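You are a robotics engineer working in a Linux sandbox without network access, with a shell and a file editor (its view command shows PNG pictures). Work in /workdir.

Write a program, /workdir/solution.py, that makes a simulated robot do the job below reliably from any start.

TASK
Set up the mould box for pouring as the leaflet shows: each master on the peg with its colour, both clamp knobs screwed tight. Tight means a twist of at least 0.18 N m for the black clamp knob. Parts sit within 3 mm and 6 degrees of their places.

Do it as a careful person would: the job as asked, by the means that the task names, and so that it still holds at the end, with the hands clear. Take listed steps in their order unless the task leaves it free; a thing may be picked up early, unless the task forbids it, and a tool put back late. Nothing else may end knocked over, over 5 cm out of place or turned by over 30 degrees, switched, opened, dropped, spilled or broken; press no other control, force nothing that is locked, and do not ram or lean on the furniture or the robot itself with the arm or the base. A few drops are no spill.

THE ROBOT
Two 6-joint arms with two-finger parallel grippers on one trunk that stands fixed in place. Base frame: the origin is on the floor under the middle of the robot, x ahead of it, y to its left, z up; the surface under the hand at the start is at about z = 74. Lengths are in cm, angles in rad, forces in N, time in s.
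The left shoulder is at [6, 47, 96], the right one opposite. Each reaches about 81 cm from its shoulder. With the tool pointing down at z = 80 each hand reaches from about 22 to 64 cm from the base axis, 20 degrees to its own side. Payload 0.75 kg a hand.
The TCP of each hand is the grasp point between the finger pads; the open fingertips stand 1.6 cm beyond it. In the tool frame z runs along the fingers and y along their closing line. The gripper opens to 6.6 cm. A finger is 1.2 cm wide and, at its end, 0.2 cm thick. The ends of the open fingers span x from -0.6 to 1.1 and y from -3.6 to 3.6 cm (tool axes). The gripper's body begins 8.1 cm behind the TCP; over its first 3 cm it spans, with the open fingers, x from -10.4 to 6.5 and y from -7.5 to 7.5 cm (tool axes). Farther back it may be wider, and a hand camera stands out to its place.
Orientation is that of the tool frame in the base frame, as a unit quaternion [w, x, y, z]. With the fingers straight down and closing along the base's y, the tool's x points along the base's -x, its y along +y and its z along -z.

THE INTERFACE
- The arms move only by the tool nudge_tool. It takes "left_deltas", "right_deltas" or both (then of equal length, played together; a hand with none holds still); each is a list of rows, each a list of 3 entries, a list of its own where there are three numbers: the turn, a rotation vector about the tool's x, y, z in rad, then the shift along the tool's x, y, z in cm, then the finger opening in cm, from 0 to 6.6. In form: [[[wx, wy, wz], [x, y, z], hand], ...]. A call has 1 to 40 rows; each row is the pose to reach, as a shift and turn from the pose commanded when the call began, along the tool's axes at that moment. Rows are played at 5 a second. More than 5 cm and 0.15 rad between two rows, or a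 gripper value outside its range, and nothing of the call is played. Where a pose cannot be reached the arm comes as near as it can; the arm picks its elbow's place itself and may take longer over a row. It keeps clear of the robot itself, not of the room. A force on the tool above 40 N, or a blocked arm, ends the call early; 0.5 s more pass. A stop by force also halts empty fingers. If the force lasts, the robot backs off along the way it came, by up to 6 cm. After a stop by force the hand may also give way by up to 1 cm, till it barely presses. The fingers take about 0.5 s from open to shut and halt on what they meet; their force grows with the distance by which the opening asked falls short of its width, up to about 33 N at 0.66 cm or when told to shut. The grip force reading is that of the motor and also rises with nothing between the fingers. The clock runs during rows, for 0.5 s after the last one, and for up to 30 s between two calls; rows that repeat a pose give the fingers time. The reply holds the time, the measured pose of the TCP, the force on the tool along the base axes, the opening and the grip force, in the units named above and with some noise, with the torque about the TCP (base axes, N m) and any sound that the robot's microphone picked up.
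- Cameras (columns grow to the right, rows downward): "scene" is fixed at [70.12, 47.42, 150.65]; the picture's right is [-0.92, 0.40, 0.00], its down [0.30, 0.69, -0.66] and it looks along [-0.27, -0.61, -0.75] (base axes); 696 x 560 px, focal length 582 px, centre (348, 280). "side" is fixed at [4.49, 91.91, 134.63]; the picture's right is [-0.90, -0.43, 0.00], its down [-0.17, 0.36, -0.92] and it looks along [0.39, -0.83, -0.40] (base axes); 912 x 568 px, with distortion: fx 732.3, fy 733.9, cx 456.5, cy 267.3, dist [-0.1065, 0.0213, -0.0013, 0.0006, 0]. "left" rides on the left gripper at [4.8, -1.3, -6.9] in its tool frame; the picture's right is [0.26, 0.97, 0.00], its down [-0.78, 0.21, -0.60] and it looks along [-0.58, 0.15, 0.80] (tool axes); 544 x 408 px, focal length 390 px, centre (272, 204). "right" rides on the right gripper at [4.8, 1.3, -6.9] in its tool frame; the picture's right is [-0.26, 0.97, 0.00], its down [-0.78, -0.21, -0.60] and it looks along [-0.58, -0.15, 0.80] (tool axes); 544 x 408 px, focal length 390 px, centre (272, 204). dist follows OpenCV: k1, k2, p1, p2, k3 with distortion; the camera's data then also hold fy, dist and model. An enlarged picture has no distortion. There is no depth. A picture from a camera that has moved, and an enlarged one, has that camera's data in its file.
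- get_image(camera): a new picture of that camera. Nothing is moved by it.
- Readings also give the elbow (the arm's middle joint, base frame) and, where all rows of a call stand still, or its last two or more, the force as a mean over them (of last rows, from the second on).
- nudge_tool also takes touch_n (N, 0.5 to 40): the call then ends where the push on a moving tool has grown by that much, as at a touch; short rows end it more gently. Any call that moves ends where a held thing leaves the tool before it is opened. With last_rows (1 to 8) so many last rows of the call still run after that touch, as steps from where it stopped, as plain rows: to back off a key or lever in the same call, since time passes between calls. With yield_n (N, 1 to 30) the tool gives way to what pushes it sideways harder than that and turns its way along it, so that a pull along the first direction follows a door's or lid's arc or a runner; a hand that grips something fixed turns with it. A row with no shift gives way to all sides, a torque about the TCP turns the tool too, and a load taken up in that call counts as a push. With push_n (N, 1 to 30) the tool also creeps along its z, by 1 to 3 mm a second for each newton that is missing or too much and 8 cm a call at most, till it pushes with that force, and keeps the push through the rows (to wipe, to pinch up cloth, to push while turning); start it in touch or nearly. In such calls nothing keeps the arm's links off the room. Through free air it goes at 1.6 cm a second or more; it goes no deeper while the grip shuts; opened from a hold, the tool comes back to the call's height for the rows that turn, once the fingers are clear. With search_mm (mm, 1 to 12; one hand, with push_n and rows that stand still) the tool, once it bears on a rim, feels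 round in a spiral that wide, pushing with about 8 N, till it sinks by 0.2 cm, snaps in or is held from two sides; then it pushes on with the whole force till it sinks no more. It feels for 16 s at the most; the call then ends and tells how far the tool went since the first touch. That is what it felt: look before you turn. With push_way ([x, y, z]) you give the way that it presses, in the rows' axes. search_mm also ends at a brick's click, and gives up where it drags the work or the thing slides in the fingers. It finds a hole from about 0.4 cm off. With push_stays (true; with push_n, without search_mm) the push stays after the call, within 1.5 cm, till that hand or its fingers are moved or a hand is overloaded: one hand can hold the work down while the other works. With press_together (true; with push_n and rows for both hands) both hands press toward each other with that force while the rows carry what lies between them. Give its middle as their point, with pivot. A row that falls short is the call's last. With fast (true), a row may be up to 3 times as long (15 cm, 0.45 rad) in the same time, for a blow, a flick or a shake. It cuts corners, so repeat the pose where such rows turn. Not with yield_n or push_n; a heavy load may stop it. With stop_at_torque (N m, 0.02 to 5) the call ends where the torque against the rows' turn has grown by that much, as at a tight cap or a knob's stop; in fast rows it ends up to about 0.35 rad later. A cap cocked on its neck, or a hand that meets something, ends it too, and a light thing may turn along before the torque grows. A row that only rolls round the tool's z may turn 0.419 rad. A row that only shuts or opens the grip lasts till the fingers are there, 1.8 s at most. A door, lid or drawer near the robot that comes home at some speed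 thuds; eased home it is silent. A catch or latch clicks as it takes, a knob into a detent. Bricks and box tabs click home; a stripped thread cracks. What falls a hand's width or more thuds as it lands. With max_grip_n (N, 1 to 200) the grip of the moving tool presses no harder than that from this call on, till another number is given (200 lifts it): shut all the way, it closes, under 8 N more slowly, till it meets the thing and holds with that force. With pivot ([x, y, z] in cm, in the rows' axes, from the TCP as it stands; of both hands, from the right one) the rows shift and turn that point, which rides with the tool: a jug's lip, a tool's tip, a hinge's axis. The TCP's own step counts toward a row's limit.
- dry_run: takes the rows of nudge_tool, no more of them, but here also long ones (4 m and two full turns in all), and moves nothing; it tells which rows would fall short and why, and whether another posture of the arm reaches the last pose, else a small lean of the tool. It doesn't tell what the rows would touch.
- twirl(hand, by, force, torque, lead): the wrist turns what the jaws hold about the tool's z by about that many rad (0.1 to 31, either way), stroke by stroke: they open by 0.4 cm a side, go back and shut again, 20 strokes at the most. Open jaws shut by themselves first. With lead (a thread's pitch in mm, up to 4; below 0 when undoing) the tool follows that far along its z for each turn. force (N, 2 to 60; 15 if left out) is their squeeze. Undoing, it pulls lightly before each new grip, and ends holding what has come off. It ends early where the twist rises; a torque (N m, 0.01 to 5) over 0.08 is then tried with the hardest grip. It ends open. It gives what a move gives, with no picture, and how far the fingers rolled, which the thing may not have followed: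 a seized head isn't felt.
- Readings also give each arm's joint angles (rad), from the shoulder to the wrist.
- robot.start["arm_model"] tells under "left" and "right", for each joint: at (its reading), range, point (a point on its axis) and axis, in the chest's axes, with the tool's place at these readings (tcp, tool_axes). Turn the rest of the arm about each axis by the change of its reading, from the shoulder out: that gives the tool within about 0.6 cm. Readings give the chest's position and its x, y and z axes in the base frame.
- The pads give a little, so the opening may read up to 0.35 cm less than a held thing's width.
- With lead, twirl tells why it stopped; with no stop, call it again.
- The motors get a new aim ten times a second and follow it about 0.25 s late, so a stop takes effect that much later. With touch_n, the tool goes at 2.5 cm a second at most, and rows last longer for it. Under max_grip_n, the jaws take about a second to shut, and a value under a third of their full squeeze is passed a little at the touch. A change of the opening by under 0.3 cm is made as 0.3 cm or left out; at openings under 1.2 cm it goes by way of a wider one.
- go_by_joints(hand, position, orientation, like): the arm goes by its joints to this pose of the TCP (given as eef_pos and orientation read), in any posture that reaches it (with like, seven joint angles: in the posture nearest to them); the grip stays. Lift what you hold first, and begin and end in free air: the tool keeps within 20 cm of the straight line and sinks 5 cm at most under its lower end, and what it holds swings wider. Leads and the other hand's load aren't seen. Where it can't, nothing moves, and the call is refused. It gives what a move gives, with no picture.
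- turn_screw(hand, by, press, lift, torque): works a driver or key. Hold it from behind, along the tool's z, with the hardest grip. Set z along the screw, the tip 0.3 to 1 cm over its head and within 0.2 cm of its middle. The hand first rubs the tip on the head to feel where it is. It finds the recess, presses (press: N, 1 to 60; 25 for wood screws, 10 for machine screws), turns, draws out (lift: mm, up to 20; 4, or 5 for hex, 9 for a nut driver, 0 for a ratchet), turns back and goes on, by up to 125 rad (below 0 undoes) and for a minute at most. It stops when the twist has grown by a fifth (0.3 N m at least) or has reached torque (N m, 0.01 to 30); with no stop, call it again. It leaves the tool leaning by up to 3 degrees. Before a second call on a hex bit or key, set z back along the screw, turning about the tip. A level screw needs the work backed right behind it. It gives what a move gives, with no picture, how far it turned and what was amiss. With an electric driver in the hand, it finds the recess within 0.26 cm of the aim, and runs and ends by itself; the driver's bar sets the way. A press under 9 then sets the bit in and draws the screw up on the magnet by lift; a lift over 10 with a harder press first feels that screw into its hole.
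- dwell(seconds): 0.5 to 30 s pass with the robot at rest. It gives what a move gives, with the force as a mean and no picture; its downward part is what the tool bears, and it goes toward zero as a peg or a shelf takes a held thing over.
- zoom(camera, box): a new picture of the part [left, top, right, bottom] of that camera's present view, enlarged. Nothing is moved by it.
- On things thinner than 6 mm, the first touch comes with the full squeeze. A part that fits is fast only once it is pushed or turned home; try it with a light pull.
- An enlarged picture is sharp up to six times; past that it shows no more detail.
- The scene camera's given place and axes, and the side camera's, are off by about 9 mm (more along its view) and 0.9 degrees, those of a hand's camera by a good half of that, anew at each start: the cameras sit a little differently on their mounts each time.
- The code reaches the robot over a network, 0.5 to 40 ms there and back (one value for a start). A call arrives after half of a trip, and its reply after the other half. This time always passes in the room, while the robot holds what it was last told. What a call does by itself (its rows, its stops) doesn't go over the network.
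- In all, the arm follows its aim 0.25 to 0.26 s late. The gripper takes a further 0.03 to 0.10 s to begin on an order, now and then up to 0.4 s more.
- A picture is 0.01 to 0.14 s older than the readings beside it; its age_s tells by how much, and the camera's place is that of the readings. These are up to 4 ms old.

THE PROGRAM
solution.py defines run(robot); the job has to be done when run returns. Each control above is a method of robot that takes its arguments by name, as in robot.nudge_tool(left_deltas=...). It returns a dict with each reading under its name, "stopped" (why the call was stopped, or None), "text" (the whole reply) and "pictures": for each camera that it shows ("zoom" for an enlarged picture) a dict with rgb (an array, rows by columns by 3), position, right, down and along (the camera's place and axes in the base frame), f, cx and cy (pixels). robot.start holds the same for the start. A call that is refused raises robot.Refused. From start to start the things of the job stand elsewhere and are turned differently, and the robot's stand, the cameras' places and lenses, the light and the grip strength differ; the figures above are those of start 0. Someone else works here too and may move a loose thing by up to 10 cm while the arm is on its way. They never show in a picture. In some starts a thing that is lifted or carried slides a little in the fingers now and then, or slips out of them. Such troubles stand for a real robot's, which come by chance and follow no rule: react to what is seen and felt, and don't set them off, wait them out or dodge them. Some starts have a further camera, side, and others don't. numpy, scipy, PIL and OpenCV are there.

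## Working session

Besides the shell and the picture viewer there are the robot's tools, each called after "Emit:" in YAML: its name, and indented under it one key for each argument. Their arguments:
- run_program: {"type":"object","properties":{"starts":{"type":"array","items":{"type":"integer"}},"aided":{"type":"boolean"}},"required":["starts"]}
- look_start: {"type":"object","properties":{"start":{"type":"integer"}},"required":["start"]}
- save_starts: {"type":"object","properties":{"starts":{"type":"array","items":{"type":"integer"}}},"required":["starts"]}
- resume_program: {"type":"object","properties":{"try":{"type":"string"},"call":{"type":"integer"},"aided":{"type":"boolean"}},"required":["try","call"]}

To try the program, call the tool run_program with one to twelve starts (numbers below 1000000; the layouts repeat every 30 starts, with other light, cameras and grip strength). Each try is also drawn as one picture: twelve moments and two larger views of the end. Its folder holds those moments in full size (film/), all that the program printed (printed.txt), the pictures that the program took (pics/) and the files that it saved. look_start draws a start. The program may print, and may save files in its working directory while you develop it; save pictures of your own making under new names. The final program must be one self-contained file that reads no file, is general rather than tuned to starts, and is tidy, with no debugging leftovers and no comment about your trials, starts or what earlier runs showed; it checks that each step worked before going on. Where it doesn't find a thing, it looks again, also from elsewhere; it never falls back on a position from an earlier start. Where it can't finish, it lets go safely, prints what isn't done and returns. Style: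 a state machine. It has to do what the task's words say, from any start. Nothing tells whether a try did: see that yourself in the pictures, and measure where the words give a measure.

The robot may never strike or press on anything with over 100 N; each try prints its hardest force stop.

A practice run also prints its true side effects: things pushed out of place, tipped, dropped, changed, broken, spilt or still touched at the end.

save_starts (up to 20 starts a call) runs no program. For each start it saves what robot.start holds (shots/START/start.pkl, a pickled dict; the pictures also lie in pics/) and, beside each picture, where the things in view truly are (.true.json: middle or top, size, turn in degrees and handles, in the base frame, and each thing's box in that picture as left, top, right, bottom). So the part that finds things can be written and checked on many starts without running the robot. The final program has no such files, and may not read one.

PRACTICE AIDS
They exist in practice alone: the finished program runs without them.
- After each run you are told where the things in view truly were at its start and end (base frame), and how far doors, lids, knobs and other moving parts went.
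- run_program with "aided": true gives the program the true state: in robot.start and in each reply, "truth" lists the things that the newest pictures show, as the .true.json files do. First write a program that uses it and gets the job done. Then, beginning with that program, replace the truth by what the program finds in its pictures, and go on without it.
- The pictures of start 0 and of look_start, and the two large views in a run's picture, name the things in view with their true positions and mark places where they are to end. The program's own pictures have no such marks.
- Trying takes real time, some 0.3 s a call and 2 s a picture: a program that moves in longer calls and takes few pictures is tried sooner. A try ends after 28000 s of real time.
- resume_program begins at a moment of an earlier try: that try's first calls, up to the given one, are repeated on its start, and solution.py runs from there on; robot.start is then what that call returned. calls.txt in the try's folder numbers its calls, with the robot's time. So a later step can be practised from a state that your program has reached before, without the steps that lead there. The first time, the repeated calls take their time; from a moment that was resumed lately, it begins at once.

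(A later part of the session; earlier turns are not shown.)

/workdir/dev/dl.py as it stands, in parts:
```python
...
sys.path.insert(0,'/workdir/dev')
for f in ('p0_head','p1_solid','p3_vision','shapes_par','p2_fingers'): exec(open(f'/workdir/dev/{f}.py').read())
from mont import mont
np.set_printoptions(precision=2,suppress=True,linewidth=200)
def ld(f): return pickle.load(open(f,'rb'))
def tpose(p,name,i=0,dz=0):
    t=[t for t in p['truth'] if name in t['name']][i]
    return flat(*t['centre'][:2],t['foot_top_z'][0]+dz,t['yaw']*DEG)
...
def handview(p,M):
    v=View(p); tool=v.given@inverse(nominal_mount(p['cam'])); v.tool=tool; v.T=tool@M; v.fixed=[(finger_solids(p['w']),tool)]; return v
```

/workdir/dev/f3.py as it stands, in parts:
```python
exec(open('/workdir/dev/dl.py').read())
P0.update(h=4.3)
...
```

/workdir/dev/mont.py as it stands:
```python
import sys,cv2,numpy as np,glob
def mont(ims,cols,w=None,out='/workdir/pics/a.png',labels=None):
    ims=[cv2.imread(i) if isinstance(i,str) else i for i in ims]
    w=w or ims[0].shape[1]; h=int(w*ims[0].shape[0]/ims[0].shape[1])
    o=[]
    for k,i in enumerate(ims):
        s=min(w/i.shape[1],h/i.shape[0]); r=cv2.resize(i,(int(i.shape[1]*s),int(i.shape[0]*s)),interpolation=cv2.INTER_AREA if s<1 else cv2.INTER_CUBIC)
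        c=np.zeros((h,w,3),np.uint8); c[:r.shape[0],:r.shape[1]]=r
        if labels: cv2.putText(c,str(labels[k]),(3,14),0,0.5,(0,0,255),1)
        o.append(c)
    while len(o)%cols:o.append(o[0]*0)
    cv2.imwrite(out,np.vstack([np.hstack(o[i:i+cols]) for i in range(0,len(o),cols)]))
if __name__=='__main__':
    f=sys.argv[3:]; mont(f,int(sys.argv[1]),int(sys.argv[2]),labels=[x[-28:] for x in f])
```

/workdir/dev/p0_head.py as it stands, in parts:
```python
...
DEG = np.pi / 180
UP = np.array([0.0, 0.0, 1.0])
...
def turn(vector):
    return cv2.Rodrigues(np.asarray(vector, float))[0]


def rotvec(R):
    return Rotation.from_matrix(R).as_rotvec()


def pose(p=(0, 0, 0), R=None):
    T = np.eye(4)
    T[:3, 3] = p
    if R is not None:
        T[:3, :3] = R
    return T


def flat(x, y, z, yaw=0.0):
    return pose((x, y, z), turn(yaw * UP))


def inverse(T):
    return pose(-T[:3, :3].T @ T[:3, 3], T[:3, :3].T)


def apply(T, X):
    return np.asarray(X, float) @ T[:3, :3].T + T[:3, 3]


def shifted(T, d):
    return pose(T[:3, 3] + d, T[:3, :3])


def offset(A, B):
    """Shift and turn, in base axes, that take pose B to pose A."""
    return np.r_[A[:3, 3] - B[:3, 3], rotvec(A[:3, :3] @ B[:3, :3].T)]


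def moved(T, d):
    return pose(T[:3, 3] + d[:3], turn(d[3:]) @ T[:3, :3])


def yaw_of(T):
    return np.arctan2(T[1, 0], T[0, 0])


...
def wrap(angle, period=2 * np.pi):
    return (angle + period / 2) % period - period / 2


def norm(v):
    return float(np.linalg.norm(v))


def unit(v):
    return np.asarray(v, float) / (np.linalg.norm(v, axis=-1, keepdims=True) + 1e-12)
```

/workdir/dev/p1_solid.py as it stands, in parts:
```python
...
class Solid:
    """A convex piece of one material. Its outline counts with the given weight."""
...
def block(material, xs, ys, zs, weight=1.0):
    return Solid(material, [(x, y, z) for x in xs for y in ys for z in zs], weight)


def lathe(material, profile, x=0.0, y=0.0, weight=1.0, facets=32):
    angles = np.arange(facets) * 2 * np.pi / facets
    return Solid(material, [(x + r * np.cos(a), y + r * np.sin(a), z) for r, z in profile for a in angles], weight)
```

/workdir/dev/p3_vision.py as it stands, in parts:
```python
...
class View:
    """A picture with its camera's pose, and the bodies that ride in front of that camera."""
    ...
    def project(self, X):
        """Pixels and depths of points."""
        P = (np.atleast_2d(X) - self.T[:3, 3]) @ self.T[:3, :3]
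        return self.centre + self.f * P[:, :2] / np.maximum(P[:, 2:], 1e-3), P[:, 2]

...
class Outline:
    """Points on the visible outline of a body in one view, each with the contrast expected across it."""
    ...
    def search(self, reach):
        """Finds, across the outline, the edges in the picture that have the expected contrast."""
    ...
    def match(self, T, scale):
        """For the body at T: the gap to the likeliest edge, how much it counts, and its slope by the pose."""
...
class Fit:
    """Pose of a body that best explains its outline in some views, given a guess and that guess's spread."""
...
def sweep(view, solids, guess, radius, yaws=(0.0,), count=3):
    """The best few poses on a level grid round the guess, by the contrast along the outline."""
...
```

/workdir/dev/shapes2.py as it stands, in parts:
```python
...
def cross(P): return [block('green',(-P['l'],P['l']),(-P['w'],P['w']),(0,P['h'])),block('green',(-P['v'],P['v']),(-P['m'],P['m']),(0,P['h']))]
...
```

View /workdir/pics/a.png

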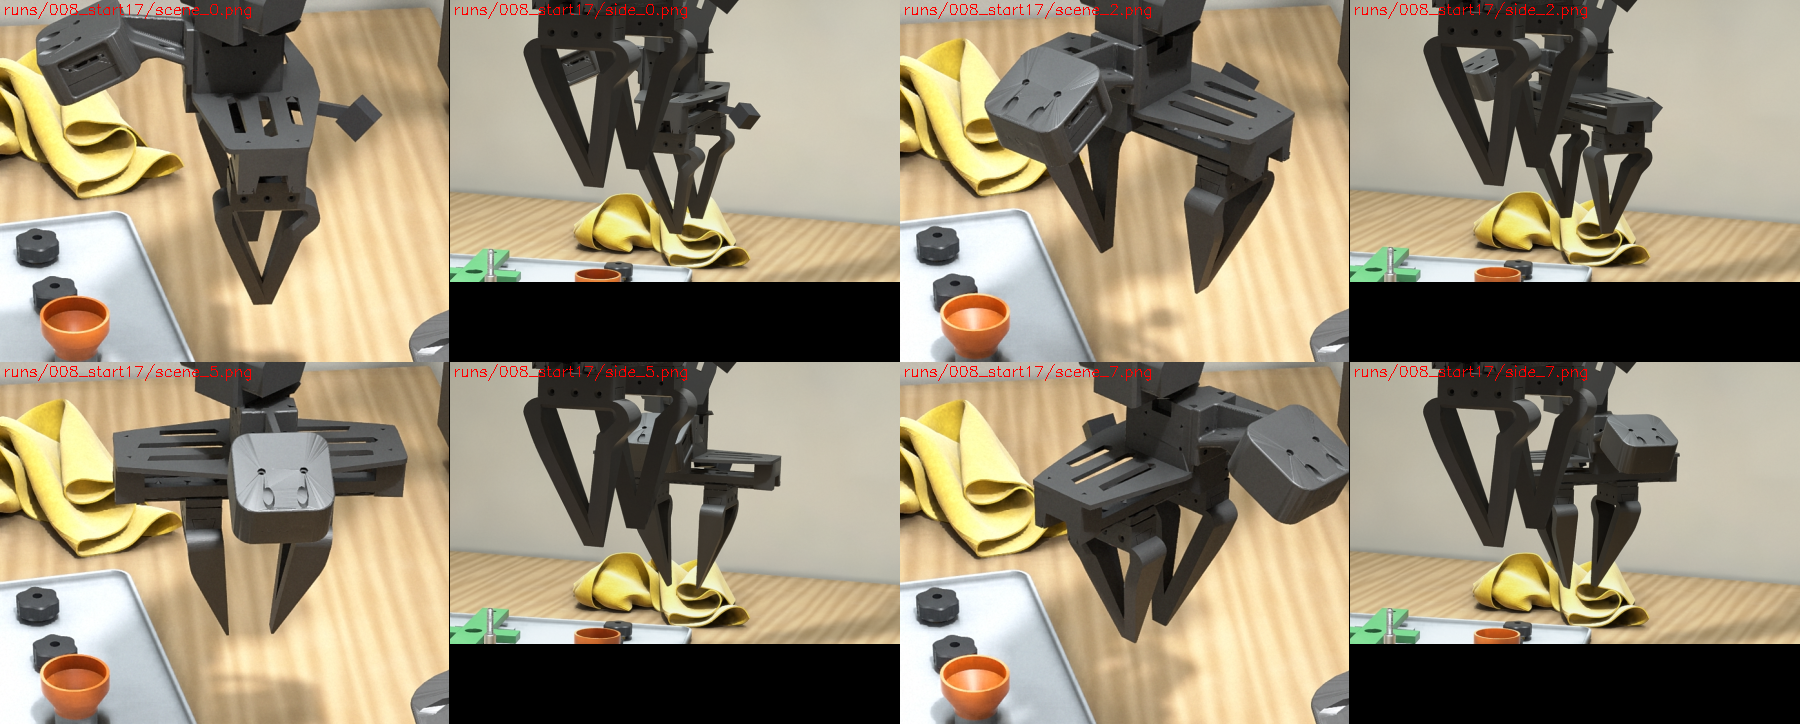

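```bash
cd /workdir/dev; cat > p2_shapes.py <<'E'
def turned(material, profile, **options):
    """A body of revolution that need not be convex, as a stack of frustums."""
    return [lathe(material, pair, **options) for pair in zip(profile, profile[1:])]


def finger_solids(opening):
    """Both fingers in the tool frame."""
    blade = [(-0.065, 0, 1.6), (0.925, 0, 1.6), (-0.065, 0.177, 1.6), (0.925, 0.177, 1.6),
             (-2.3, 0.62, -4.5), (2.62, 0.62, -4.5), (-2.01, 2.5, -4.5), (2.1, 2.904, -4.5)]
    root = [(x, y, z) for x, z in ((-1.8, -3.3), (2.1, -3.3), (-2.7, -6.5), (3.1, -4.6), (3.1, -6.5)) for y in (0.85, 2.9)]
    return [Solid('finger', [(x, side * (y + opening / 2), z) for x, y, z in points], weight)
            for side in (-1, 1) for points, weight in ((blade, 1.0), (root, 0.0))]


def nominal_mount(side):
    """The hand camera's pose in the tool frame, as built."""
    s = 1 if side == 'left' else -1
    axes = np.array([[0.2563 * s, -0.7757, -0.5767], [0.9666, 0.2057 * s, 0.1529 * s], [0, -0.5966, 0.8025]])
    return pose((4.8, -1.29 * s, -6.95), Rotation.from_matrix(axes).as_matrix())


# The base's frame: origin in the middle of the plate's top, x from the grey peg to the yellow one.
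TABLE, TRAY, PLATE = 74.0, 74.4, 75.2
PEG_X, PEG_TOP, POST_TOP, WALL_TOP = 3.42, 0.9, 4.4, 5.2
ROD_X, ROD_TOP = 8.45, 7.6
LONG_SLOT, SHORT_SLOT = 3.825, 6.037


def base_solids():
    solids = [block('plate', (-10.3, 10.3), (-6.584, 6.584), (-0.02, 0), 0.3),
              lathe('red', [(1.438, 0), (1.438, 0.02)]), lathe('yellow', [(1.438, 0), (1.438, 0.02)], PEG_X)]
    post = [((4.957, 5.724), (2.743, 3.509)), ((4.957, 6.82), (4.14, 4.608)),
            ((6.351, 6.82), (2.743, 4.608)), ((5.556, 6.82), (3.343, 4.608))]
    for sx in (-1, 1):
        for sy in (-1, 1):
            solids += [block('black', np.multiply(xs, sx), np.multiply(ys, sy), (0, POST_TOP)) for xs, ys in post]
        solids += [lathe('steel', [(0.5, 0), (0.5, WALL_TOP)], sx * ROD_X, weight=0, facets=12),
                   lathe('steel', [(0.3, WALL_TOP), (0.3, ROD_TOP)], sx * ROD_X, weight=0, facets=12)]
    return solids + [lathe('steel', [(0.4, 0), (0.4, PEG_TOP)], x, weight=0, facets=12) for x in (-PEG_X, 0, PEG_X)]


def knob_solids():
    lobe = [(-0.4, 1.316), (-0.22, 1.414), (-0.08, 1.482), (0.08, 1.482), (0.22, 1.414), (0.4, 1.316)]
    solids = [lathe('black', [(1.22, 0), (1.22, 0.65)]), lathe('black', [(1.28, 0.65), (1.28, 1.55)])]
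    for k in range(3):
        ring = [(r * np.cos(a + n * np.pi / 3), r * np.sin(a + n * np.pi / 3)) for n in (k, k + 3) for a, r in lobe]
        solids.append(Solid('black', [(x, y, z) for x, y in ring for z in (0.65, 1.55)]))
    return solids


# A part's frame: origin in the middle of its underside, z up, x along its length.
SHAPES = {
    'base': base_solids(),
    'grey master': turned('grey', [(1.16, 0), (1.186, 0.7), (1.113, 1.4), (0.894, 2.0), (0.623, 2.5), (0.443, 2.775),
                                   (0.596, 2.975), (0.596, 3.5)]),
    'red master': [lathe('red', [(1.145, 0), (1.137, 0.9), (1.079, 1.5), (0.928, 2.1), (0.75, 2.6), (0.537, 3.0),
                                 (0.348, 3.3), (0.08, 3.58)])],
    'yellow master': [lathe('yellow', [(0.91, 0), (0.91, 0.55)]),
                      lathe('yellow', [(0.91, 0.5), (1.121, 0.751), (1.121, 2.59), (0.988, 3.0), (0.72, 3.3), (0.3, 3.5)])],
    'long wall': [block('blue', (-5.45, 5.45), (-0.25, 0.25), (0, WALL_TOP))],
    'short wall': [block('blue', (-3.24, 3.24), (-0.25, 0.25), (0, WALL_TOP))],
    'cross': [block('green', (-9.72, 9.72), (-1.4, 1.4), (0, 0.78)), block('green', (-1.09, 1.09), (-4.41, 4.41), (0, 0.78))],
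    'knob': knob_solids(),
    'cup': [lathe('orange', [(0.75, 0), (0.75, 1.17)]), lathe('orange', [(1.34, 1.17), (1.34, 1.49)]),
            lathe('orange', [(1.34, 1.49), (2.097, 2.645), (2.097, 3.6)])],
}


E
cat > p4_arm.py <<'E'
# ---------------------------------------------------------------- arms

class Chain:
    """Kinematics of one arm's six joints."""

    MOVING = [0, 1, 3, 4, 5, 6]
    HAND, SPAN = 20.0, 59.4

    def __init__(self, model, chest):
        self.rest = np.array(model['at'])[self.MOVING]
        self.low, self.high = np.array(model['range'])[self.MOVING].T
        self.points = apply(chest, np.array(model['point'])[self.MOVING])
        self.axes = unit(np.array(model['axis'])[self.MOVING]) @ chest[:3, :3].T
        self.tool = chest @ pose(model['tcp'], Rotation.from_matrix(np.array(model['tool_axes']).T).as_matrix())
        self.shoulder = self.points[1]

    def forward(self, q):
        """The tool's pose and its Jacobian."""
        T, points, axes = np.eye(4), [], []
        for point, axis, angle in zip(self.points, self.axes, q - self.rest):
            points.append(apply(T, point))
            axes.append(T[:3, :3] @ axis)
            R = turn(axis * angle)
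            T = T @ pose(point - R @ point, R)
        T = T @ self.tool
        return T, np.c_[np.cross(axes, T[:3, 3] - points), axes].T

    def near(self, T, q):
        """Joint angles for a pose, by Newton's method from q."""
        for _ in range(20):
            X, J = self.forward(q)
            step = np.linalg.solve(J, offset(T, X))
            q = q + step * min(1, 0.5 / (np.abs(step).max() + 1e-12))
            if np.abs(step).max() < 1e-5:
                break
        return q

    def stretch(self, T):
        """Distance from the shoulder to the wrist."""
        return norm(T[:3, 3] - self.HAND * T[:3, 2] - self.shoulder)

    def solve(self, T):
        """Joint angles for a pose with the elbow up and the wrist bent down, or None if it is out of reach."""
        if not 24 < self.stretch(T) < self.SPAN:
            return None
        way = T[:3, 3] - self.HAND * T[:3, 2] - self.shoulder
        home = self.points[4] - self.shoulder
        waist = wrap(np.arctan2(way[1], way[0]) - np.arctan2(home[1], home[0])) * np.sign(self.axes[0, 2])
        q = np.array([self.rest[0] + waist, 0.6, 1.2, 0.0, 1.3, 0.0])
        X, J = self.forward(q)
        roll = J[3:, 5]
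        q[5] = np.arctan2(np.cross(X[:3, 1], T[:3, 1]) @ roll, X[:3, 1] @ T[:3, 1])
        q = self.near(T, q)
        q[5] = wrap(q[5])
        fits = np.abs(offset(T, self.forward(q)[0])).max() < 1e-3 and q[4] > 0.25 and abs(q[3]) < 1.4
        return q if fits and (q > self.low + 0.1).all() and (q < self.high - 0.1).all() else None


class OutOfReach(Exception):
    pass


class Arm:
    """Moves one arm, making up for the friction in its joints, and takes its pictures."""

    SLACK = np.array([0.16, 0.7, 0.38, 0.2, 0.25, 0.22]) * DEG

    def __init__(self, robot, side):
        self.robot, self.side = robot, side
        chest = pose(robot.start['chest position'], np.array(robot.start['chest axes']).T)
        self.chain = Chain(robot.start['arm_model'][side], chest)
        self.mount = nominal_mount(side)
        self.zero = np.zeros(6)
        self.lag = np.zeros(6)
        self.opening = 6.6
        self.read(robot.start)

    def read(self, reply):
        w, x, y, z = reply[self.side + '_orientation']
        T = pose(reply[self.side + '_eef_pos'], Rotation.from_quat([x, y, z, w]).as_matrix())
        self.q = self.chain.near(T, np.array(reply[self.side + '_joint angles'])[Chain.MOVING])
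        self.width = reply[self.side + '_gripper_width']
        self.stopped = reply.get('stopped')
        self.reply = reply

    @property
    def T(self):
        """Where the tool truly is."""
        return self.chain.forward(self.q + self.zero)[0]

    def joints(self, T):
        q = self.chain.solve(T)
        if q is None:
            raise OutOfReach
        return q - self.zero

    def play(self, aims, opening=None, pressing=False, **options):
        """Commands these joint angles, one row each. lag is how far the command leads the joints."""
        self.opening = self.opening if opening is None else float(np.clip(opening, 0, 6.6))
        for first in range(0, len(aims), 40):
            part = aims[first:first + 40]
            origin = inverse(self.chain.forward(self.q + self.lag)[0])
            steps = [origin @ self.chain.forward(aim)[0] for aim in part]
            rows = [[rotvec(S[:3, :3]).tolist(), S[:3, 3].tolist(), self.opening] for S in steps]
            self.read(self.robot.nudge_tool(**{self.side + '_deltas': rows}, **options))
            self.lag = part[-1] - self.q
            if self.stopped:
                self.lag = np.zeros(6)
                return
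            if not pressing:
                self.lag = np.clip(self.lag, -1.2 * self.SLACK, 1.2 * self.SLACK)

    def follow(self, path, opening=None, **options):
        """Goes through these joint angles, each command leading by the joint's slack."""
        aims, last, lag = [], self.q, self.lag
        for q in path:
            way = np.clip((q - last) / (0.3 * self.SLACK), -1, 1)
            lag = np.clip(lag + np.abs(way) * (np.sign(way) * 0.9 * self.SLACK - lag), -self.SLACK, self.SLACK)
            aims.append(q + lag)
            last = q
        self.play(aims, opening, **options)

    def line(self, *poses, speed=3.0):
        """Joint angles along straight lines through these poses; speed is in cm a row."""
        path, q, T = [], self.q + self.zero, self.T
        for goal in poses:
            if self.chain.stretch(goal) > Chain.SPAN + 0.7:
                raise OutOfReach
            d = offset(goal, T)
            count = int(max(norm(d[:3]) / speed, norm(d[3:]) / (0.035 * speed))) + 1
            for k in range(1, count + 1):
                q = self.chain.near(moved(T, d * k / count), q)
                path.append(q - self.zero)
            T = goal
        return path

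    def move(self, *poses, speed=3.0, opening=None, **options):
        self.follow(self.line(*poses, speed=speed), opening, **options)

    def swing(self, T, opening=None, speed=3.6):
        """Goes to a pose by the joints, starting and ending gently."""
        way = self.joints(T) - self.q
        poses = [self.chain.forward(self.q + way * s)[0] for s in np.linspace(0, 1, 13)]
        steps = np.array([offset(a, b) for a, b in zip(poses, poses[1:])])
        count = int(12 * max(np.linalg.norm(steps[:, :3], axis=1).max() / speed,
                             np.linalg.norm(steps[:, 3:], axis=1).max() / 0.125)) + 1
        pace = np.r_[0.5, np.ones(count), 0.6, 0.25] if count > 2 else np.ones(count)
        self.follow([self.q + way * s for s in np.cumsum(pace) / pace.sum()], opening)

    def settle(self, T, tolerance=0.12, tries=4):
        for _ in range(tries):
            d = offset(T, self.T)
            if norm(d[:3]) < tolerance and norm(d[3:]) < 0.7 * DEG:
                return
            self.move(T)

    def grip(self, opening, **options):
        self.play([self.q + self.lag], opening, pressing=True, **options)

    def trim(self, T, point, tries=10):
        """Lines the tool up by its wrist, so that lowering the shoulder alone takes a point of it to its place at T."""
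        for attempt in range(tries + 1):
            X, J = self.chain.forward(self.q + self.zero)
            here = apply(X, point)
            J = np.vstack([J[:3] + np.cross(J[3:].T, here - X[:3, 3]).T, J[5]])
            joints = [1, 3, 4, 5]
            need = np.zeros(6)
            need[joints] = np.linalg.solve(J[:, joints], np.r_[apply(T, point) - here, offset(T, X)[5]])
            need[1] = 0
            wrong = np.abs(need) * np.linalg.norm(J * [[1], [1], [1], [6]], axis=0) > 0.022
            if not wrong.any() or attempt == tries:
                note('trim', attempt, need / DEG)  #D
                return not wrong.any()
            lead = np.maximum(np.sign(need) * self.lag, 0.7 * self.SLACK) * np.sign(need)
            self.play([self.q + np.where(wrong, need + lead, 0.5 * self.lag)])

    def lower(self, depth, rows=3):
        """Lowers the tool by the shoulder alone; the other joints stay stuck."""
        lever = self.chain.forward(self.q)[1][2, 1]
        step = np.array([0, 1, 0, 0, 0, 0]) * (depth / lever)
        lag = np.where(step != 0, np.sign(step) * self.SLACK, 0.3 * self.lag)
        self.play([self.q + lag + step * k / rows for k in range(1, rows + 1)], pressing=True)

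    def look(self, box=None):
        """A picture of the hand's camera, or of a box in it."""
        if box is None:
            picture = self.robot.get_image(camera=self.side)['pictures'][self.side]
        else:
            picture = self.robot.zoom(camera=self.side, box=[float(b) for b in box])['pictures']['zoom']
        view = View(picture)
        q = self.chain.near(view.given @ inverse(nominal_mount(self.side)), self.q)
        self.q, self.lag = q, self.lag + self.q - q
        view.q, view.tool = q, self.T
        view.T, view.fixed = view.tool @ self.mount, [(finger_solids(self.width), view.tool)]
        return view

    def find_mount(self):
        """Finds where the camera sits on the hand, from the outline of the open fingers."""
        view = self.look()
        view.T, view.fixed = nominal_mount(self.side), []
        fingers = finger_solids(self.width)
        starts = [pose((x, y, z)) for x in (-0.6, 0, 0.6) for y in (-0.25, 0.25) for z in (-0.8, 0, 0.8)]
        fit = max((Fit([view], fingers, np.eye(4), [0.5, 0.5, 0.6, 0.006, 0.006, 0.006], reaches=(30, 14, 6, 3), start=s)
                   for s in starts), key=lambda f: f.support)
        self.mount = inverse(fit.T) @ view.T
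        note('mount', self.side, offset(fit.T, np.eye(4)), fit.support)  #D
        return fit.support > 0.93


class Calibration:
    """Kalman filter for the joints' zero errors, the scene camera's pose error and the base's place."""

    SLOTS = {'left': slice(0, 6), 'right': slice(6, 12), 'scene': slice(12, 18), 'base': slice(18, 21)}

    def __init__(self, arms):
        self.arms = arms
        self.x = np.zeros(21)
        joints = np.array([0.6, 0.6, 0.8, 1.5, 1.5, 3]) * DEG
        self.P = np.diag(np.r_[joints, joints, 0.7, 0.7, 0.7, 0.012, 0.012, 0.012, 1, 1, 1] ** 2)

    def forget_base(self):
        self.P[18:], self.P[:, 18:] = 0, 0
        self.P[18:, 18:] = np.eye(3)

    def camera(self, name, view, x=None):
        error = (self.x if x is None else x)[self.SLOTS[name]]
        if name == 'scene':
            return moved(view.given, error)
        return self.arms[name].chain.forward(view.q + error)[0] @ self.arms[name].mount

    def learn(self, name, view, fit):
        """Takes in a sight of the base and returns the base's pose."""
        seen = inverse(view.T) @ fit.T
        if self.P[18, 18] > 0.9:
            self.x[18:] = *fit.T[:2, 3], yaw_of(fit.T)

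        def miss(x):
            return offset(self.camera(name, view, x) @ seen, flat(x[18], x[19], PLATE, x[20]))

        r = miss(self.x)
        H = np.array([(miss(self.x + 1e-4 * e) - r) / 1e-4 for e in np.eye(21)]).T
        noise = 25 * np.linalg.inv(fit.information) + np.diag(np.r_[0.05, 0.05, 0.05, 0.002, 0.002, 0.002] ** 2)
        S = H @ self.P @ H.T + noise
        note('learn', name, r * [1, 1, 1, 57, 57, 57], 'chi', r @ np.linalg.solve(S, r))  #D
        gain = self.P @ H.T @ np.linalg.inv(S)
        self.x -= gain @ r
        self.P -= gain @ H @ self.P
        for side, arm in self.arms.items():
            arm.zero = self.x[self.SLOTS[side]].copy()
        return flat(self.x[18], self.x[19], PLATE, self.x[20])


E
cat > d_debug.py <<'E'
import pickle, time
np.set_printoptions(precision=2, suppress=True, linewidth=220)
CLOCK = [0.0, 0]
def note(*a):
    with open('log.txt', 'a') as f:
        print(f'{CLOCK[0]:6.1f}', *[round(float(x), 3) if isinstance(x, (float, np.floating)) else x for x in a], file=f)
def show(name, view, bodies=(), extra=None):
    CLOCK[1] += 1
    im = np.clip(view.rgb, 0, 255).astype(np.uint8)[:, :, ::-1].copy()
    bodies = list(bodies)
    for k, (S, T) in enumerate(bodies):
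        o = Outline(view, S, T, bodies[:k] + bodies[k + 1:], spacing=6)
        if not len(o.points): continue
        o.search(3); g, m, _ = o.match(T, 1.2)
        for u, gg, mm in zip(o.pixel, g, m):
            cv2.circle(im, tuple(np.round(u * 8).astype(int)), 7, (0, 255, 0) if abs(gg) < 1.5 and mm > .08 else (255, 0, 255), -1, cv2.LINE_AA, 3)
    f = f'v{CLOCK[1]:03d}_{name.replace(" ", "_")}'
    cv2.imwrite(f + '.jpg', im, [cv2.IMWRITE_JPEG_QUALITY, 90])
    d = {k: v for k, v in view.__dict__.items() if k not in ('rgb', 'fixed')}
    pickle.dump(dict(view=d, rgb=view.rgb.astype(np.uint8), poses=[T for S, T in bodies], extra=extra,
                     fixed=[([(s.material, s.points, s.weight) for s in S], T) for S, T in view.fixed]), open(f + '.pkl', 'wb'))
class Spy:
    def __init__(self, robot):
        self.robot = robot; self.start = robot.start; self.Refused = robot.Refused; self.truth = robot.start.get('truth'); CLOCK[0] = robot.start.get('time', 0)
    def __getattr__(self, name):
        def call(**k):
            r = getattr(self.robot, name)(**k)
            if r.get('time') is not None: CLOCK[0] = r['time']
            if r.get('truth'): self.truth = r['truth']
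            if r.get('stopped'): note('STOPPED', name, r['stopped'])
            for line in r.get('text', '').split('\n'):
                if not line.startswith(('left_', 'right_', 'time', 'chest')) and name not in ('zoom', 'get_image') and line.strip(): note('TEXT', line[:400])
            return r
        return call
    def true(self, name, i=0):
        self.get_image(camera='scene')
        t = [t for t in self.truth if all(w in t['name'] for w in name.split())][i]
        return flat(*t['centre'][:2], t['foot_top_z'][0] + 1.2 * (name == 'base'), t['yaw'] * DEG)
def pr(T): return np.r_[T[:3, 3], rotvec(T[:3, :3]) / DEG]
def po(A, B): return offset(A, B) * [1, 1, 1, 57.3, 57.3, 57.3]
E
cat > t7.py <<'E'
DOWN = pose(R=np.diag([-1., 1, -1]))
def tool(p, yaw=0, pitch=0, roll=0):
    return flat(*p, yaw) @ pose(R=turn([roll, 0, 0]) @ turn([0, -pitch, 0])) @ DOWN
def aim_at(arm, X, yaw, dist, pitch=0):
    T = tool((0, 0, 0), yaw, pitch); c = arm.mount[:3, 3]; d = unit([-4.8, -c[1], 10.5])
    return shifted(T, np.array(X) - apply(T, c + d * dist))
def see_base(arm, cal, guess, far=False):
    v = arm.look(); S = SHAPES['base']
    starts = sweep(v, S, guess, 4, (-.1, 0, .1), 2) if far else [guess]
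    F = max([Fit([v], S, T, [2, 2, 2, .1, .1, .1], reaches=(20, 10, 5, 3, 3)) for T in starts], key=lambda f: f.support)
    note('base', F.support, F.count, pr(F.T)); show('base', v, [(S, F.T)])
    return cal.learn(arm.side, v, F)
def side_view(obs, X, name, zoom=3):
    v = obs.look(); u = v.project(X)[0][0]; h = v.size / zoom / 2; u = np.clip(u, h, v.size - h)
    z = obs.look([*(u - h), *(u + h)]); show(name, z); return z
def run(robot):
    robot = Spy(robot)
    A = {s: Arm(robot, s) for s in ('left', 'right')}; L, R = A['left'], A['right']; cal = Calibration(A)
    L.swing(tool((36, 28, 98))); L.find_mount()
    R.swing(tool((36, -28, 98))); R.find_mount()
    B = robot.true('base')
    for yaw, dist in ((0.3, 28), (1.3, 24)):
        R.swing(aim_at(R, B[:3, 3], yaw, dist)); B = see_base(R, cal, B, True)
    note('zero', R.zero / DEG, pr(B), pr(robot.true('base')))
    rod = min((apply(B, [s * ROD_X, 0, 5.2]) for s in (-1, 1)), key=lambda p: p[0])
    G = tool(rod, 0.9) @ pose((-0.3, 0, 0))
    R.swing(shifted(G, 8 * UP), opening=3); R.move(G); R.settle(G); show('rod', R.look(), [(SHAPES['base'], B)])
    R.grip(0); note('rod width', R.width)
    goal = tool((23.5, 0, rod[2]), 0.9)
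    R.move(goal, speed=1.2); note('dragged', po(R.T, goal), R.reply['right_force']); R.grip(3); R.move(shifted(R.T, 9 * UP))
    B = robot.true('base'); note('true base', pr(B)); cal.forget_base()
    R.swing(aim_at(R, B[:3, 3], 0.8, 28), opening=6.6); B = see_base(R, cal, B, True)
    rod = max((apply(B, [s * ROD_X, 0, 5.2]) for s in (-1, 1)), key=lambda p: p[0])
    G = tool(rod, 0.9, 0.3) @ pose((-0.3, 0, 0))
    R.swing(shifted(G, 8 * UP), opening=3); R.move(G); R.settle(G); R.grip(0)
    goal = tool((40.3, 0, rod[2]), 0.9, 0.3)
    R.move(goal, speed=1.2); note('dragged', po(R.T, goal), R.reply['right_force']); R.grip(3); R.move(shifted(R.T, 9 * UP))
    B = robot.true('base'); note('true base', pr(B)); cal.forget_base()
    R.swing(aim_at(R, B[:3, 3], 0.0, 26), opening=6.6); B = see_base(R, cal, B, True)
    R.swing(tool((32, -28, 98)))
    for yaw, dist, d in ((0, 30, (3, 3, 0)), (-1.5, 22, (-3, 0, 0)), (-0.7, 24, (0, 0, 0))):
        L.swing(aim_at(L, B[:3, 3] + d, yaw, dist)); B = see_base(L, cal, B, True)
    note('zero', L.zero / DEG, R.zero / DEG, pr(B))
    pickle.dump(dict(x=cal.x, P=cal.P, mounts={s: a.mount for s, a in A.items()}, B=B, time=CLOCK[0]), open('state.pkl', 'wb'))
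    print(open('log.txt').read()[-2400:])
E
cat > mk.sh <<'E'
#!/bin/bash
cd /workdir/dev; cat p0_head.py p1_solid.py p2_shapes.py p3_vision.py p4_arm.py d_debug.py "$@" > ../solution.py
E
chmod +x mk.sh; ./mk.sh t7.py; python3 ../solution.py
```

```text
(no output)
```

Emit:
run_program:
  starts: [2]
  aided: true

```text
start 2: the program ran to its end; ended at 53 s after 39 calls; force stops 0; side effects: none; picture: runs/011_start2/film.png
truly, at the start (base frame, cm): mould box base middle [48.6, -13.5, 78.4], turned -166.0 degrees; grey nozzle master middle [48.0, 5.8, 76.1], turned -90.0 degrees; red nose master middle [48.0, 18.2, 76.2], turned -90.0 degrees; yellow tank master middle [48.0, 12.0, 76.2], turned -90.0 degrees; long mould wall middle [66.0, 15.5, 77.0], turned -90.0 degrees; short mould wall middle [55.5, 17.5, 77.0], turned -90.0 degrees; long mould wall middle [61.0, 15.5, 77.0], turned -90.0 degrees; short mould wall middle [55.5, 7.5, 77.0], turned -90.0 degrees; green clamp cross middle [61.0, -42.8, 75.7], turned -89.0 degrees; orange pouring cup middle [48.0, -37.0, 76.3], turned -89.0 degrees; black clamp knob middle [48.0, -43.8, 75.2], turned -89.0 degrees; black clamp knob middle [48.1, -50.0, 75.2], turned -89.0 degrees; grey mould tray middle [54.0, -42.9, 74.8], turned -89.0 degrees; cream mould tray middle [56.0, 12.0, 74.7], turned -90.0 degrees
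truly, at the end (base frame, cm): mould box base middle [32.1, -1.3, 78.4], turned 170.0 degrees; grey nozzle master middle [48.1, 7.6, 76.1], turned -95.0 degrees; red nose master middle [49.1, 20.0, 76.2], turned -95.0 degrees; yellow tank master middle [48.6, 13.8, 76.2], turned -95.0 degrees; long mould wall middle [66.8, 16.0, 77.0], turned -95.0 degrees; short mould wall middle [56.5, 18.8, 77.0], turned -95.0 degrees; long mould wall middle [61.8, 16.4, 77.0], turned -95.0 degrees; short mould wall middle [55.7, 8.8, 77.0], turned -95.0 degrees; green clamp cross middle [61.0, -42.8, 75.7], turned -89.0 degrees; orange pouring cup middle [48.0, -37.0, 76.3], turned -89.0 degrees; black clamp knob middle [48.0, -43.8, 75.2], turned -89.0 degrees; black clamp knob middle [48.1, -50.0, 75.2], turned -89.0 degrees; cream mould tray middle [56.6, 13.3, 74.7], turned -95.0 degrees; grey mould tray middle [54.0, -42.9, 74.8], turned -89.0 degrees
ol's z of: [3.142, -2.793]
  15.4 rod width 0.97
  20.0 TEXT right joints allow a turn about the tool's z of: [2.618, -3.316]
  20.0 dragged [ 2.35 -1.44 -0.87 -1.48 -0.96 -2.04] [1.5, -8.0, -0.9]
  21.7 TEXT right joints allow a turn about the tool's z of: [2.618, -3.316]
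  23.1 TEXT right joints allow a turn about the tool's z of: [2.618, -3.316]
  23.1 true base [ 32.2  -5.6  75.2   0.    0.  149. ]
  25.1 TEXT right joints allow a turn about the tool's z of: [2.618, -3.316]
  25.1 base 0.967 460 [ 32.29  -5.95  75.18  -0.03   0.43 149.93]
  25.1 learn right [-0.   -0.   -0.02 -0.31  0.06 -0.  ] chi 0.151
  27.5 TEXT right joints allow a turn about the tool's z of: [3.142, -2.967]
  28.6 TEXT right joints allow a turn about the tool's z of: [3.142, -2.967]
  29.4 TEXT right joints allow a turn about the tool's z of: [3.142, -2.967]
  30.1 TEXT right joints allow a turn about the tool's z of: [3.142, -2.967]
  31.0 TEXT right joints allow a turn about the tool's z of: [3.142, -2.967]
  33.4 TEXT right joints allow a turn about the tool's z of: [2.967, -3.142]
  33.4 dragged [ 1.94 -1.72 -0.28 -0.81 -0.6  -1.57] [0.9, -5.0, 0.1]
  35.1 TEXT right joints allow a turn about the tool's z of: [2.967, -2.967]
  36.5 TEXT right joints allow a turn about the tool's z of: [2.967, -3.142]
  36.5 true base [ 32.1  -1.3  75.2   0.    0.  170. ]
  39.3 TEXT right joints allow a turn about the tool's z of: [1.745, -4.189]
  39.3 base 0.973 482 [ 32.19  -1.6   75.18   0.26   0.23 170.43]
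  39.3 learn right [ 0.    0.   -0.02 -0.14  0.19  0.  ] chi 0.143
  42.7 TEXT right joints allow a turn about the tool's z of: [2.269, -3.665]
  45.9 TEXT left joints allow a turn about the tool's z of: [4.189, -1.92]
  45.9 base 0.894 374 [ 33.23  -1.47  75.24  -4.84  -2.18 169.71]
  45.9 learn left [ 1.02  0.13  0.04  1.18 -3.35 -0.6 ] chi 5.529
  50.0 TEXT left joints allow a turn about the tool's z of: [2.618, -3.316]
  50.0 base 0.936 598 [ 32.19  -1.75  75.27  -2.64  -1.15 169.96]
  50.0 learn left [ 0.06 -0.14  0.07  0.62 -1.82 -0.5 ] chi 14.715
  52.9 TEXT left joints allow a turn about the tool's z of: [3.491, -2.618]
  52.9 base 0.958 449 [ 32.05  -1.65  75.19  -0.79  -0.46 170.  ]
  52.9 learn left [-0.02 -0.01 -0.01  0.26 -0.55  0.01] chi 1.293
  52.9 zero [-1.21 -0.25  0.34  3.27  0.28 -1.17] [ 0.22 -0.06  0.29 -0.91 -0.37 -1.59] [ 32.07  -1.65  75.2    0.     0.   169.87]
```

```bash
cd /workdir; sed -i "s/if not line.startswith(('left_', 'right_', 'time', 'chest'))/if not line.startswith(('left_', 'right_', 'time', 'chest')) and 'joints allow' not in line/" dev/d_debug.py; grep -v 'joints allow' runs/011_start2/log.txt | head -12; python3 dev/mont.py 4 450 runs/011_start2/v*.jpg
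```

```text
   2.6 mount left [-0.63 -0.03 -0.04 -0.01 -0.    0.  ] 0.946
   4.3 mount right [ 0.39  0.2  -0.04 -0.    0.    0.  ] 0.869
   7.1 base 0.992 490 [  48.32  -13.85   75.2    -1.01    0.69 -167.54]
   7.1 learn right [-0.    0.   -0.    0.39  0.73 -0.  ] chi 0.426
  10.2 base 0.994 431 [  48.85  -13.82   75.33   -0.03   -0.01 -167.27]
  10.2 learn right [ 0.23  0.13  0.13 -0.01  0.02 -0.05] chi 1.514
  10.2 zero [ 0.09  0.03  0.14 -0.89 -0.26 -2.22] [  48.68  -13.87   75.2    -0.     -0.   -165.06] [  48.6  -13.5   75.2   -0.    -0.  -166. ]
  15.4 rod width 0.97
  20.0 dragged [ 2.35 -1.44 -0.87 -1.48 -0.96 -2.04] [1.5, -8.0, -0.9]
  23.1 true base [ 32.2  -5.6  75.2   0.    0.  149. ]
  25.1 base 0.967 460 [ 32.29  -5.95  75.18  -0.03   0.43 149.93]
  25.1 learn right [-0.   -0.   -0.02 -0.31  0.06 -0.  ] chi 0.151
```

View /workdir/pics/a.png

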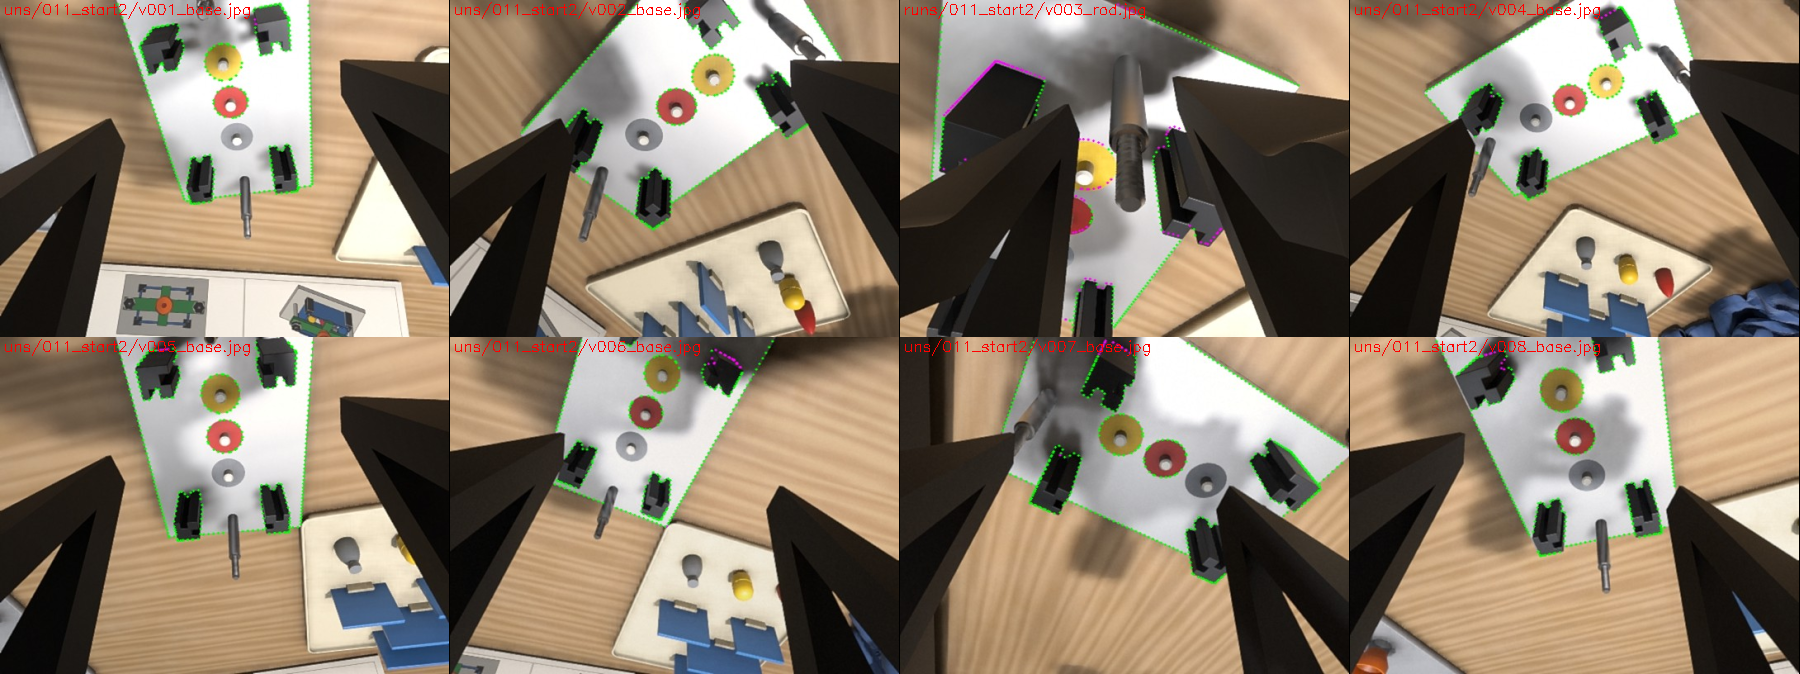

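```bash
cd /workdir/dev; cat > dn.py <<'E'
import sys,pickle,glob,time
sys.path.insert(0,'/workdir/dev')
for f in ('p0_head','p1_solid','p2_shapes','p3_vision','p4_arm'): exec(open(f'/workdir/dev/{f}.py').read())
_s=open('/workdir/dev/dl.py').read(); exec(_s[_s.index('from mont'):])
def note(*a): print(*a)
def pr(T): return np.r_[T[:3, 3], rotvec(T[:3, :3]) / DEG]
def po(A, B): return offset(A, B) * [1, 1, 1, 57.3, 57.3, 57.3]
def carried(S,T): return [Solid(MATERIALS[s.material],apply(T,s.points),s.weight) for s in S]
def lv(f):
    d=ld(f); v=View.__new__(View); v.__dict__.update(d['view']); v.rgb=d['rgb'].astype(np.float32)
    v.fixed=[([Solid(MATERIALS[m],p,w) for m,p,w in S],T) for S,T in d['fixed']]; v.poses=d['poses']; v.extra=d['extra']; return v
E
cat > f11.py <<'E'
from dn import *
out,MM=ld('bf2.pkl'); res={}
for s in (2,6,10):
    run=f'/workdir/runs/007_start{s}'; M=pose((.19,0,0))@MM[s,'l']; p=ld(f'{run}/l00.pkl'); T0=tpose(p,'cream'); S=[]
    for n,k,i in (('grey noz','grey master',0),('red nose','red master',0),('yellow tank','yellow master',0),('long','long wall',0),('long','long wall',1),('short','short wall',0),('short','short wall',1)):
        S+=carried(SHAPES[k],inverse(T0)@tpose(p,n,i))
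    res[s]=[]
    for k in range(30):
        p=ld(f'{run}/l{k:02d}.pkl'); v=handview(p,M)
        F=max([Fit([v],S,T,[2,2,2,.1,.1,.1],reaches=(25,14,8,5,3)) for T in sweep(v,S,T0,4,(-.1,0,.1),2)],key=lambda f:f.support)
        res[s].append(dict(T=F.T,T0=T0,q=p['q'][Chain.MOVING],tool=v.tool,sup=F.support))
        if k<6: print(s,k,round(F.support,2),p['q'],po(T0@inverse(F.T)@v.tool,v.tool))
pickle.dump(res,open('lf.pkl','wb'))
E
python3 f11.py
cat > f12.py <<'E'
from dn import *
res=ld('lf.pkl')
def ad(T):
    A=np.zeros((6,6)); A[:3,:3]=A[3:,3:]=T[:3,:3]; return A
for s in res:
    st=ld(f'/workdir/shots/{s}/start.pkl'); C=Chain(st['arm_model']['left'],pose(st['chest position']))
    D=[o for o in res[s] if o['sup']>.8]; W=np.array([1,1,1,20,20,20.]); print(len(D))
    for model in ('off','off+mount','off+back'):
      A=[];b=[];prev=None
      for k,o in enumerate(D):
        T,J=C.forward(o['q']); true=o['T0']@inverse(o['T'])@o['tool']; e=offset(true,o['tool'])
        r=o['tool'][:3,3]-o['T0'][:3,3]
        cols=[J*2,np.array([[1,0,0,0,0,0],[0,1,0,0,0,0],[*np.cross(UP,r),0,0,1]]).T*[.03,.03,.005]/.03]
        if 'mount' in model: cols.append(ad(T)*np.array([.3,.3,.3,.05,.05,.05])/.03)
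        if 'back' in model: cols.append(J*(np.sign(o['q']-prev) if prev is not None else np.zeros(6)))
        prev=o['q']; A.append(np.hstack(cols)*W[:,None]); b.append(e*W)
      A=np.vstack(A); b=np.concatenate(b); n=A.shape[1]
      x=np.linalg.solve(A.T@A/.05**2+np.eye(n)/.03**2,A.T@b/.05**2); r=(b-A@x).reshape(-1,6)/W
      print(s,model,'res',r.std(0)*[1,1,1,57.3,57.3,57.3],'off',x[:6]*57.3*2, x[9:]*(np.array([.3,.3,.3,.05*57,.05*57,.05*57])/.03 if 'mount' in model else 57))
E
python3 f12.py
```

```text
2 0 0.9 [ 0.5   0.61  0.    0.95  0.01  1.58 -0.96] [ 0.08  0.2   0.29 -2.95  3.16 -0.15]
2 1 0.91 [ 0.74  0.57  0.    1.17 -0.07  1.4   0.24] [ 0.    0.33  0.26 -2.5   3.37  0.59]
2 2 0.94 [0.72 0.58 0.   0.94 0.   1.62 0.19] [ 0.16  0.31  0.4  -2.66  3.53 -0.25]
2 3 0.88 [ 0.52  0.67  0.    0.87 -0.    1.69 -0.83] [ 0.08  0.14  0.36 -2.9   3.25 -0.1 ]
2 4 0.92 [ 0.68  0.69  0.    0.96  0.01  1.49 -0.23] [ 0.19  0.31  0.34 -2.68  3.76  0.17]
2 5 0.9 [0.62 0.75 0.   0.77 0.28 1.5  1.42] [ 0.31  0.26  0.59 -2.26  2.46 -0.24]
6 0 0.89 [ 0.5   0.61  0.    0.94  0.01  1.59 -0.96] [ 0.26 -0.12  0.16  1.07 -0.11  1.67]
6 1 0.9 [ 0.74  0.57  0.    1.18 -0.07  1.4   0.25] [ 0.2  -0.1   0.16  0.67 -0.75  1.53]
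6 2 0.95 [0.72 0.58 0.   0.93 0.   1.63 0.19] [ 0.39 -0.15  0.2   0.86 -0.24  1.78]
6 3 0.93 [ 0.52  0.68  0.    0.84 -0.01  1.69 -0.83] [ 0.29 -0.11  0.15  1.14 -0.11  1.77]
6 4 0.93 [ 0.67  0.68  0.    0.97  0.01  1.48 -0.24] [ 0.28 -0.08  0.19  0.78 -0.06  1.58]
6 5 0.87 [0.61 0.75 0.   0.78 0.27 1.5  1.42] [ 0.32 -0.24 -0.04  1.74  0.18  1.89]
10 0 0.91 [ 0.5   0.61  0.    0.94  0.01  1.58 -0.96] [ 0.04  0.02  0.16 -2.24  1.76 -1.28]
10 1 0.9 [ 0.73  0.57  0.    1.17 -0.07  1.41  0.24] [ 0.01  0.18  0.07 -2.15  1.94 -0.88]
10 2 0.93 [0.72 0.58 0.   0.94 0.   1.62 0.19] [ 0.22  0.05  0.24 -1.98  2.19 -1.27]
10 3 0.93 [ 0.52  0.68  0.    0.84 -0.01  1.7  -0.82] [ 0.08 -0.03  0.22 -2.26  1.92 -1.3 ]
10 4 0.92 [ 0.67  0.68  0.    0.97  0.    1.48 -0.24] [ 0.19  0.02  0.23 -1.99  2.36 -1.03]
10 5 0.93 [0.62 0.75 0.   0.76 0.27 1.51 1.42] [ 0.32  0.04  0.33 -1.74  1.12 -1.2 ]
30
2 off res [0.09 0.08 0.06 0.33 0.38 0.19] off [-1.73  0.12 -0.79  4.07  1.66 -1.23] []
2 off+mount res [0.07 0.09 0.07 0.22 0.22 0.1 ] off [-1.56  0.41 -0.42  3.66  1.11 -0.45] [-0.03 -0.05 -0.47  0.54 -0.2   0.31]
2 off+back res [0.09 0.08 0.07 0.31 0.38 0.2 ] off [-1.71  0.18 -0.92  4.06  1.72 -1.13] [-0.02  0.03  0.07 -0.06  0.06 -0.02]
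30
6 off res [0.09 0.09 0.07 0.29 0.3  0.18] off [ 0.31  0.35 -0.91 -0.92  0.83  2.15] []
6 off+mount res [0.06 0.09 0.08 0.22 0.21 0.1 ] off [ 0.42  0.72 -0.46 -1.2   0.14  1.49] [ 0.01 -0.06 -0.57  0.36 -0.18 -1.03]
6 off+back res [0.09 0.09 0.07 0.29 0.31 0.19] off [ 0.32  0.42 -1.03 -0.93  0.89  2.21] [-0.    0.02  0.07 -0.05  0.03  0.02]
30
10 off res [0.08 0.09 0.07 0.29 0.33 0.16] off [-1.12  0.04 -0.43  2.83  0.73 -1.94] []
10 off+mount res [0.07 0.09 0.07 0.22 0.22 0.08] off [-0.99  0.27 -0.1   2.51  0.26 -0.92] [-0.04 -0.04 -0.38  0.42 -0.16  0.63]
10 off+back res [0.08 0.08 0.08 0.28 0.32 0.16] off [-1.11  0.09 -0.51  2.82  0.77 -1.87] [-0.02  0.04  0.06 -0.05  0.05 -0.02]
```

```bash
cd /workdir/dev; cat > f13.py <<'E'
from dn import *
ims=[]
for s,c in ((0,'scene'),(0,'side'),(1,'scene'),(7,'scene')):
    st=ld(f'/workdir/shots/{s}/start.pkl'); v=View(st['pictures'][c]); im=np.clip(v.rgb*1.3,0,255).astype(np.uint8)[:,:,::-1].copy()
    for x,z,col in ((10,74,(0,0,255)),(15,74,(0,255,0)),(20,74,(255,0,0)),(70,74,(255,0,255))):
        u=v.project(np.array([[x,y,z] for y in range(-80,60,4)]))[0]
        for p in u: cv2.circle(im,tuple(p.astype(int)),2,col,-1)
    ims.append(im)
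mont(ims,2,800)
E
python3 f13.py
```

```text
(no output)
```

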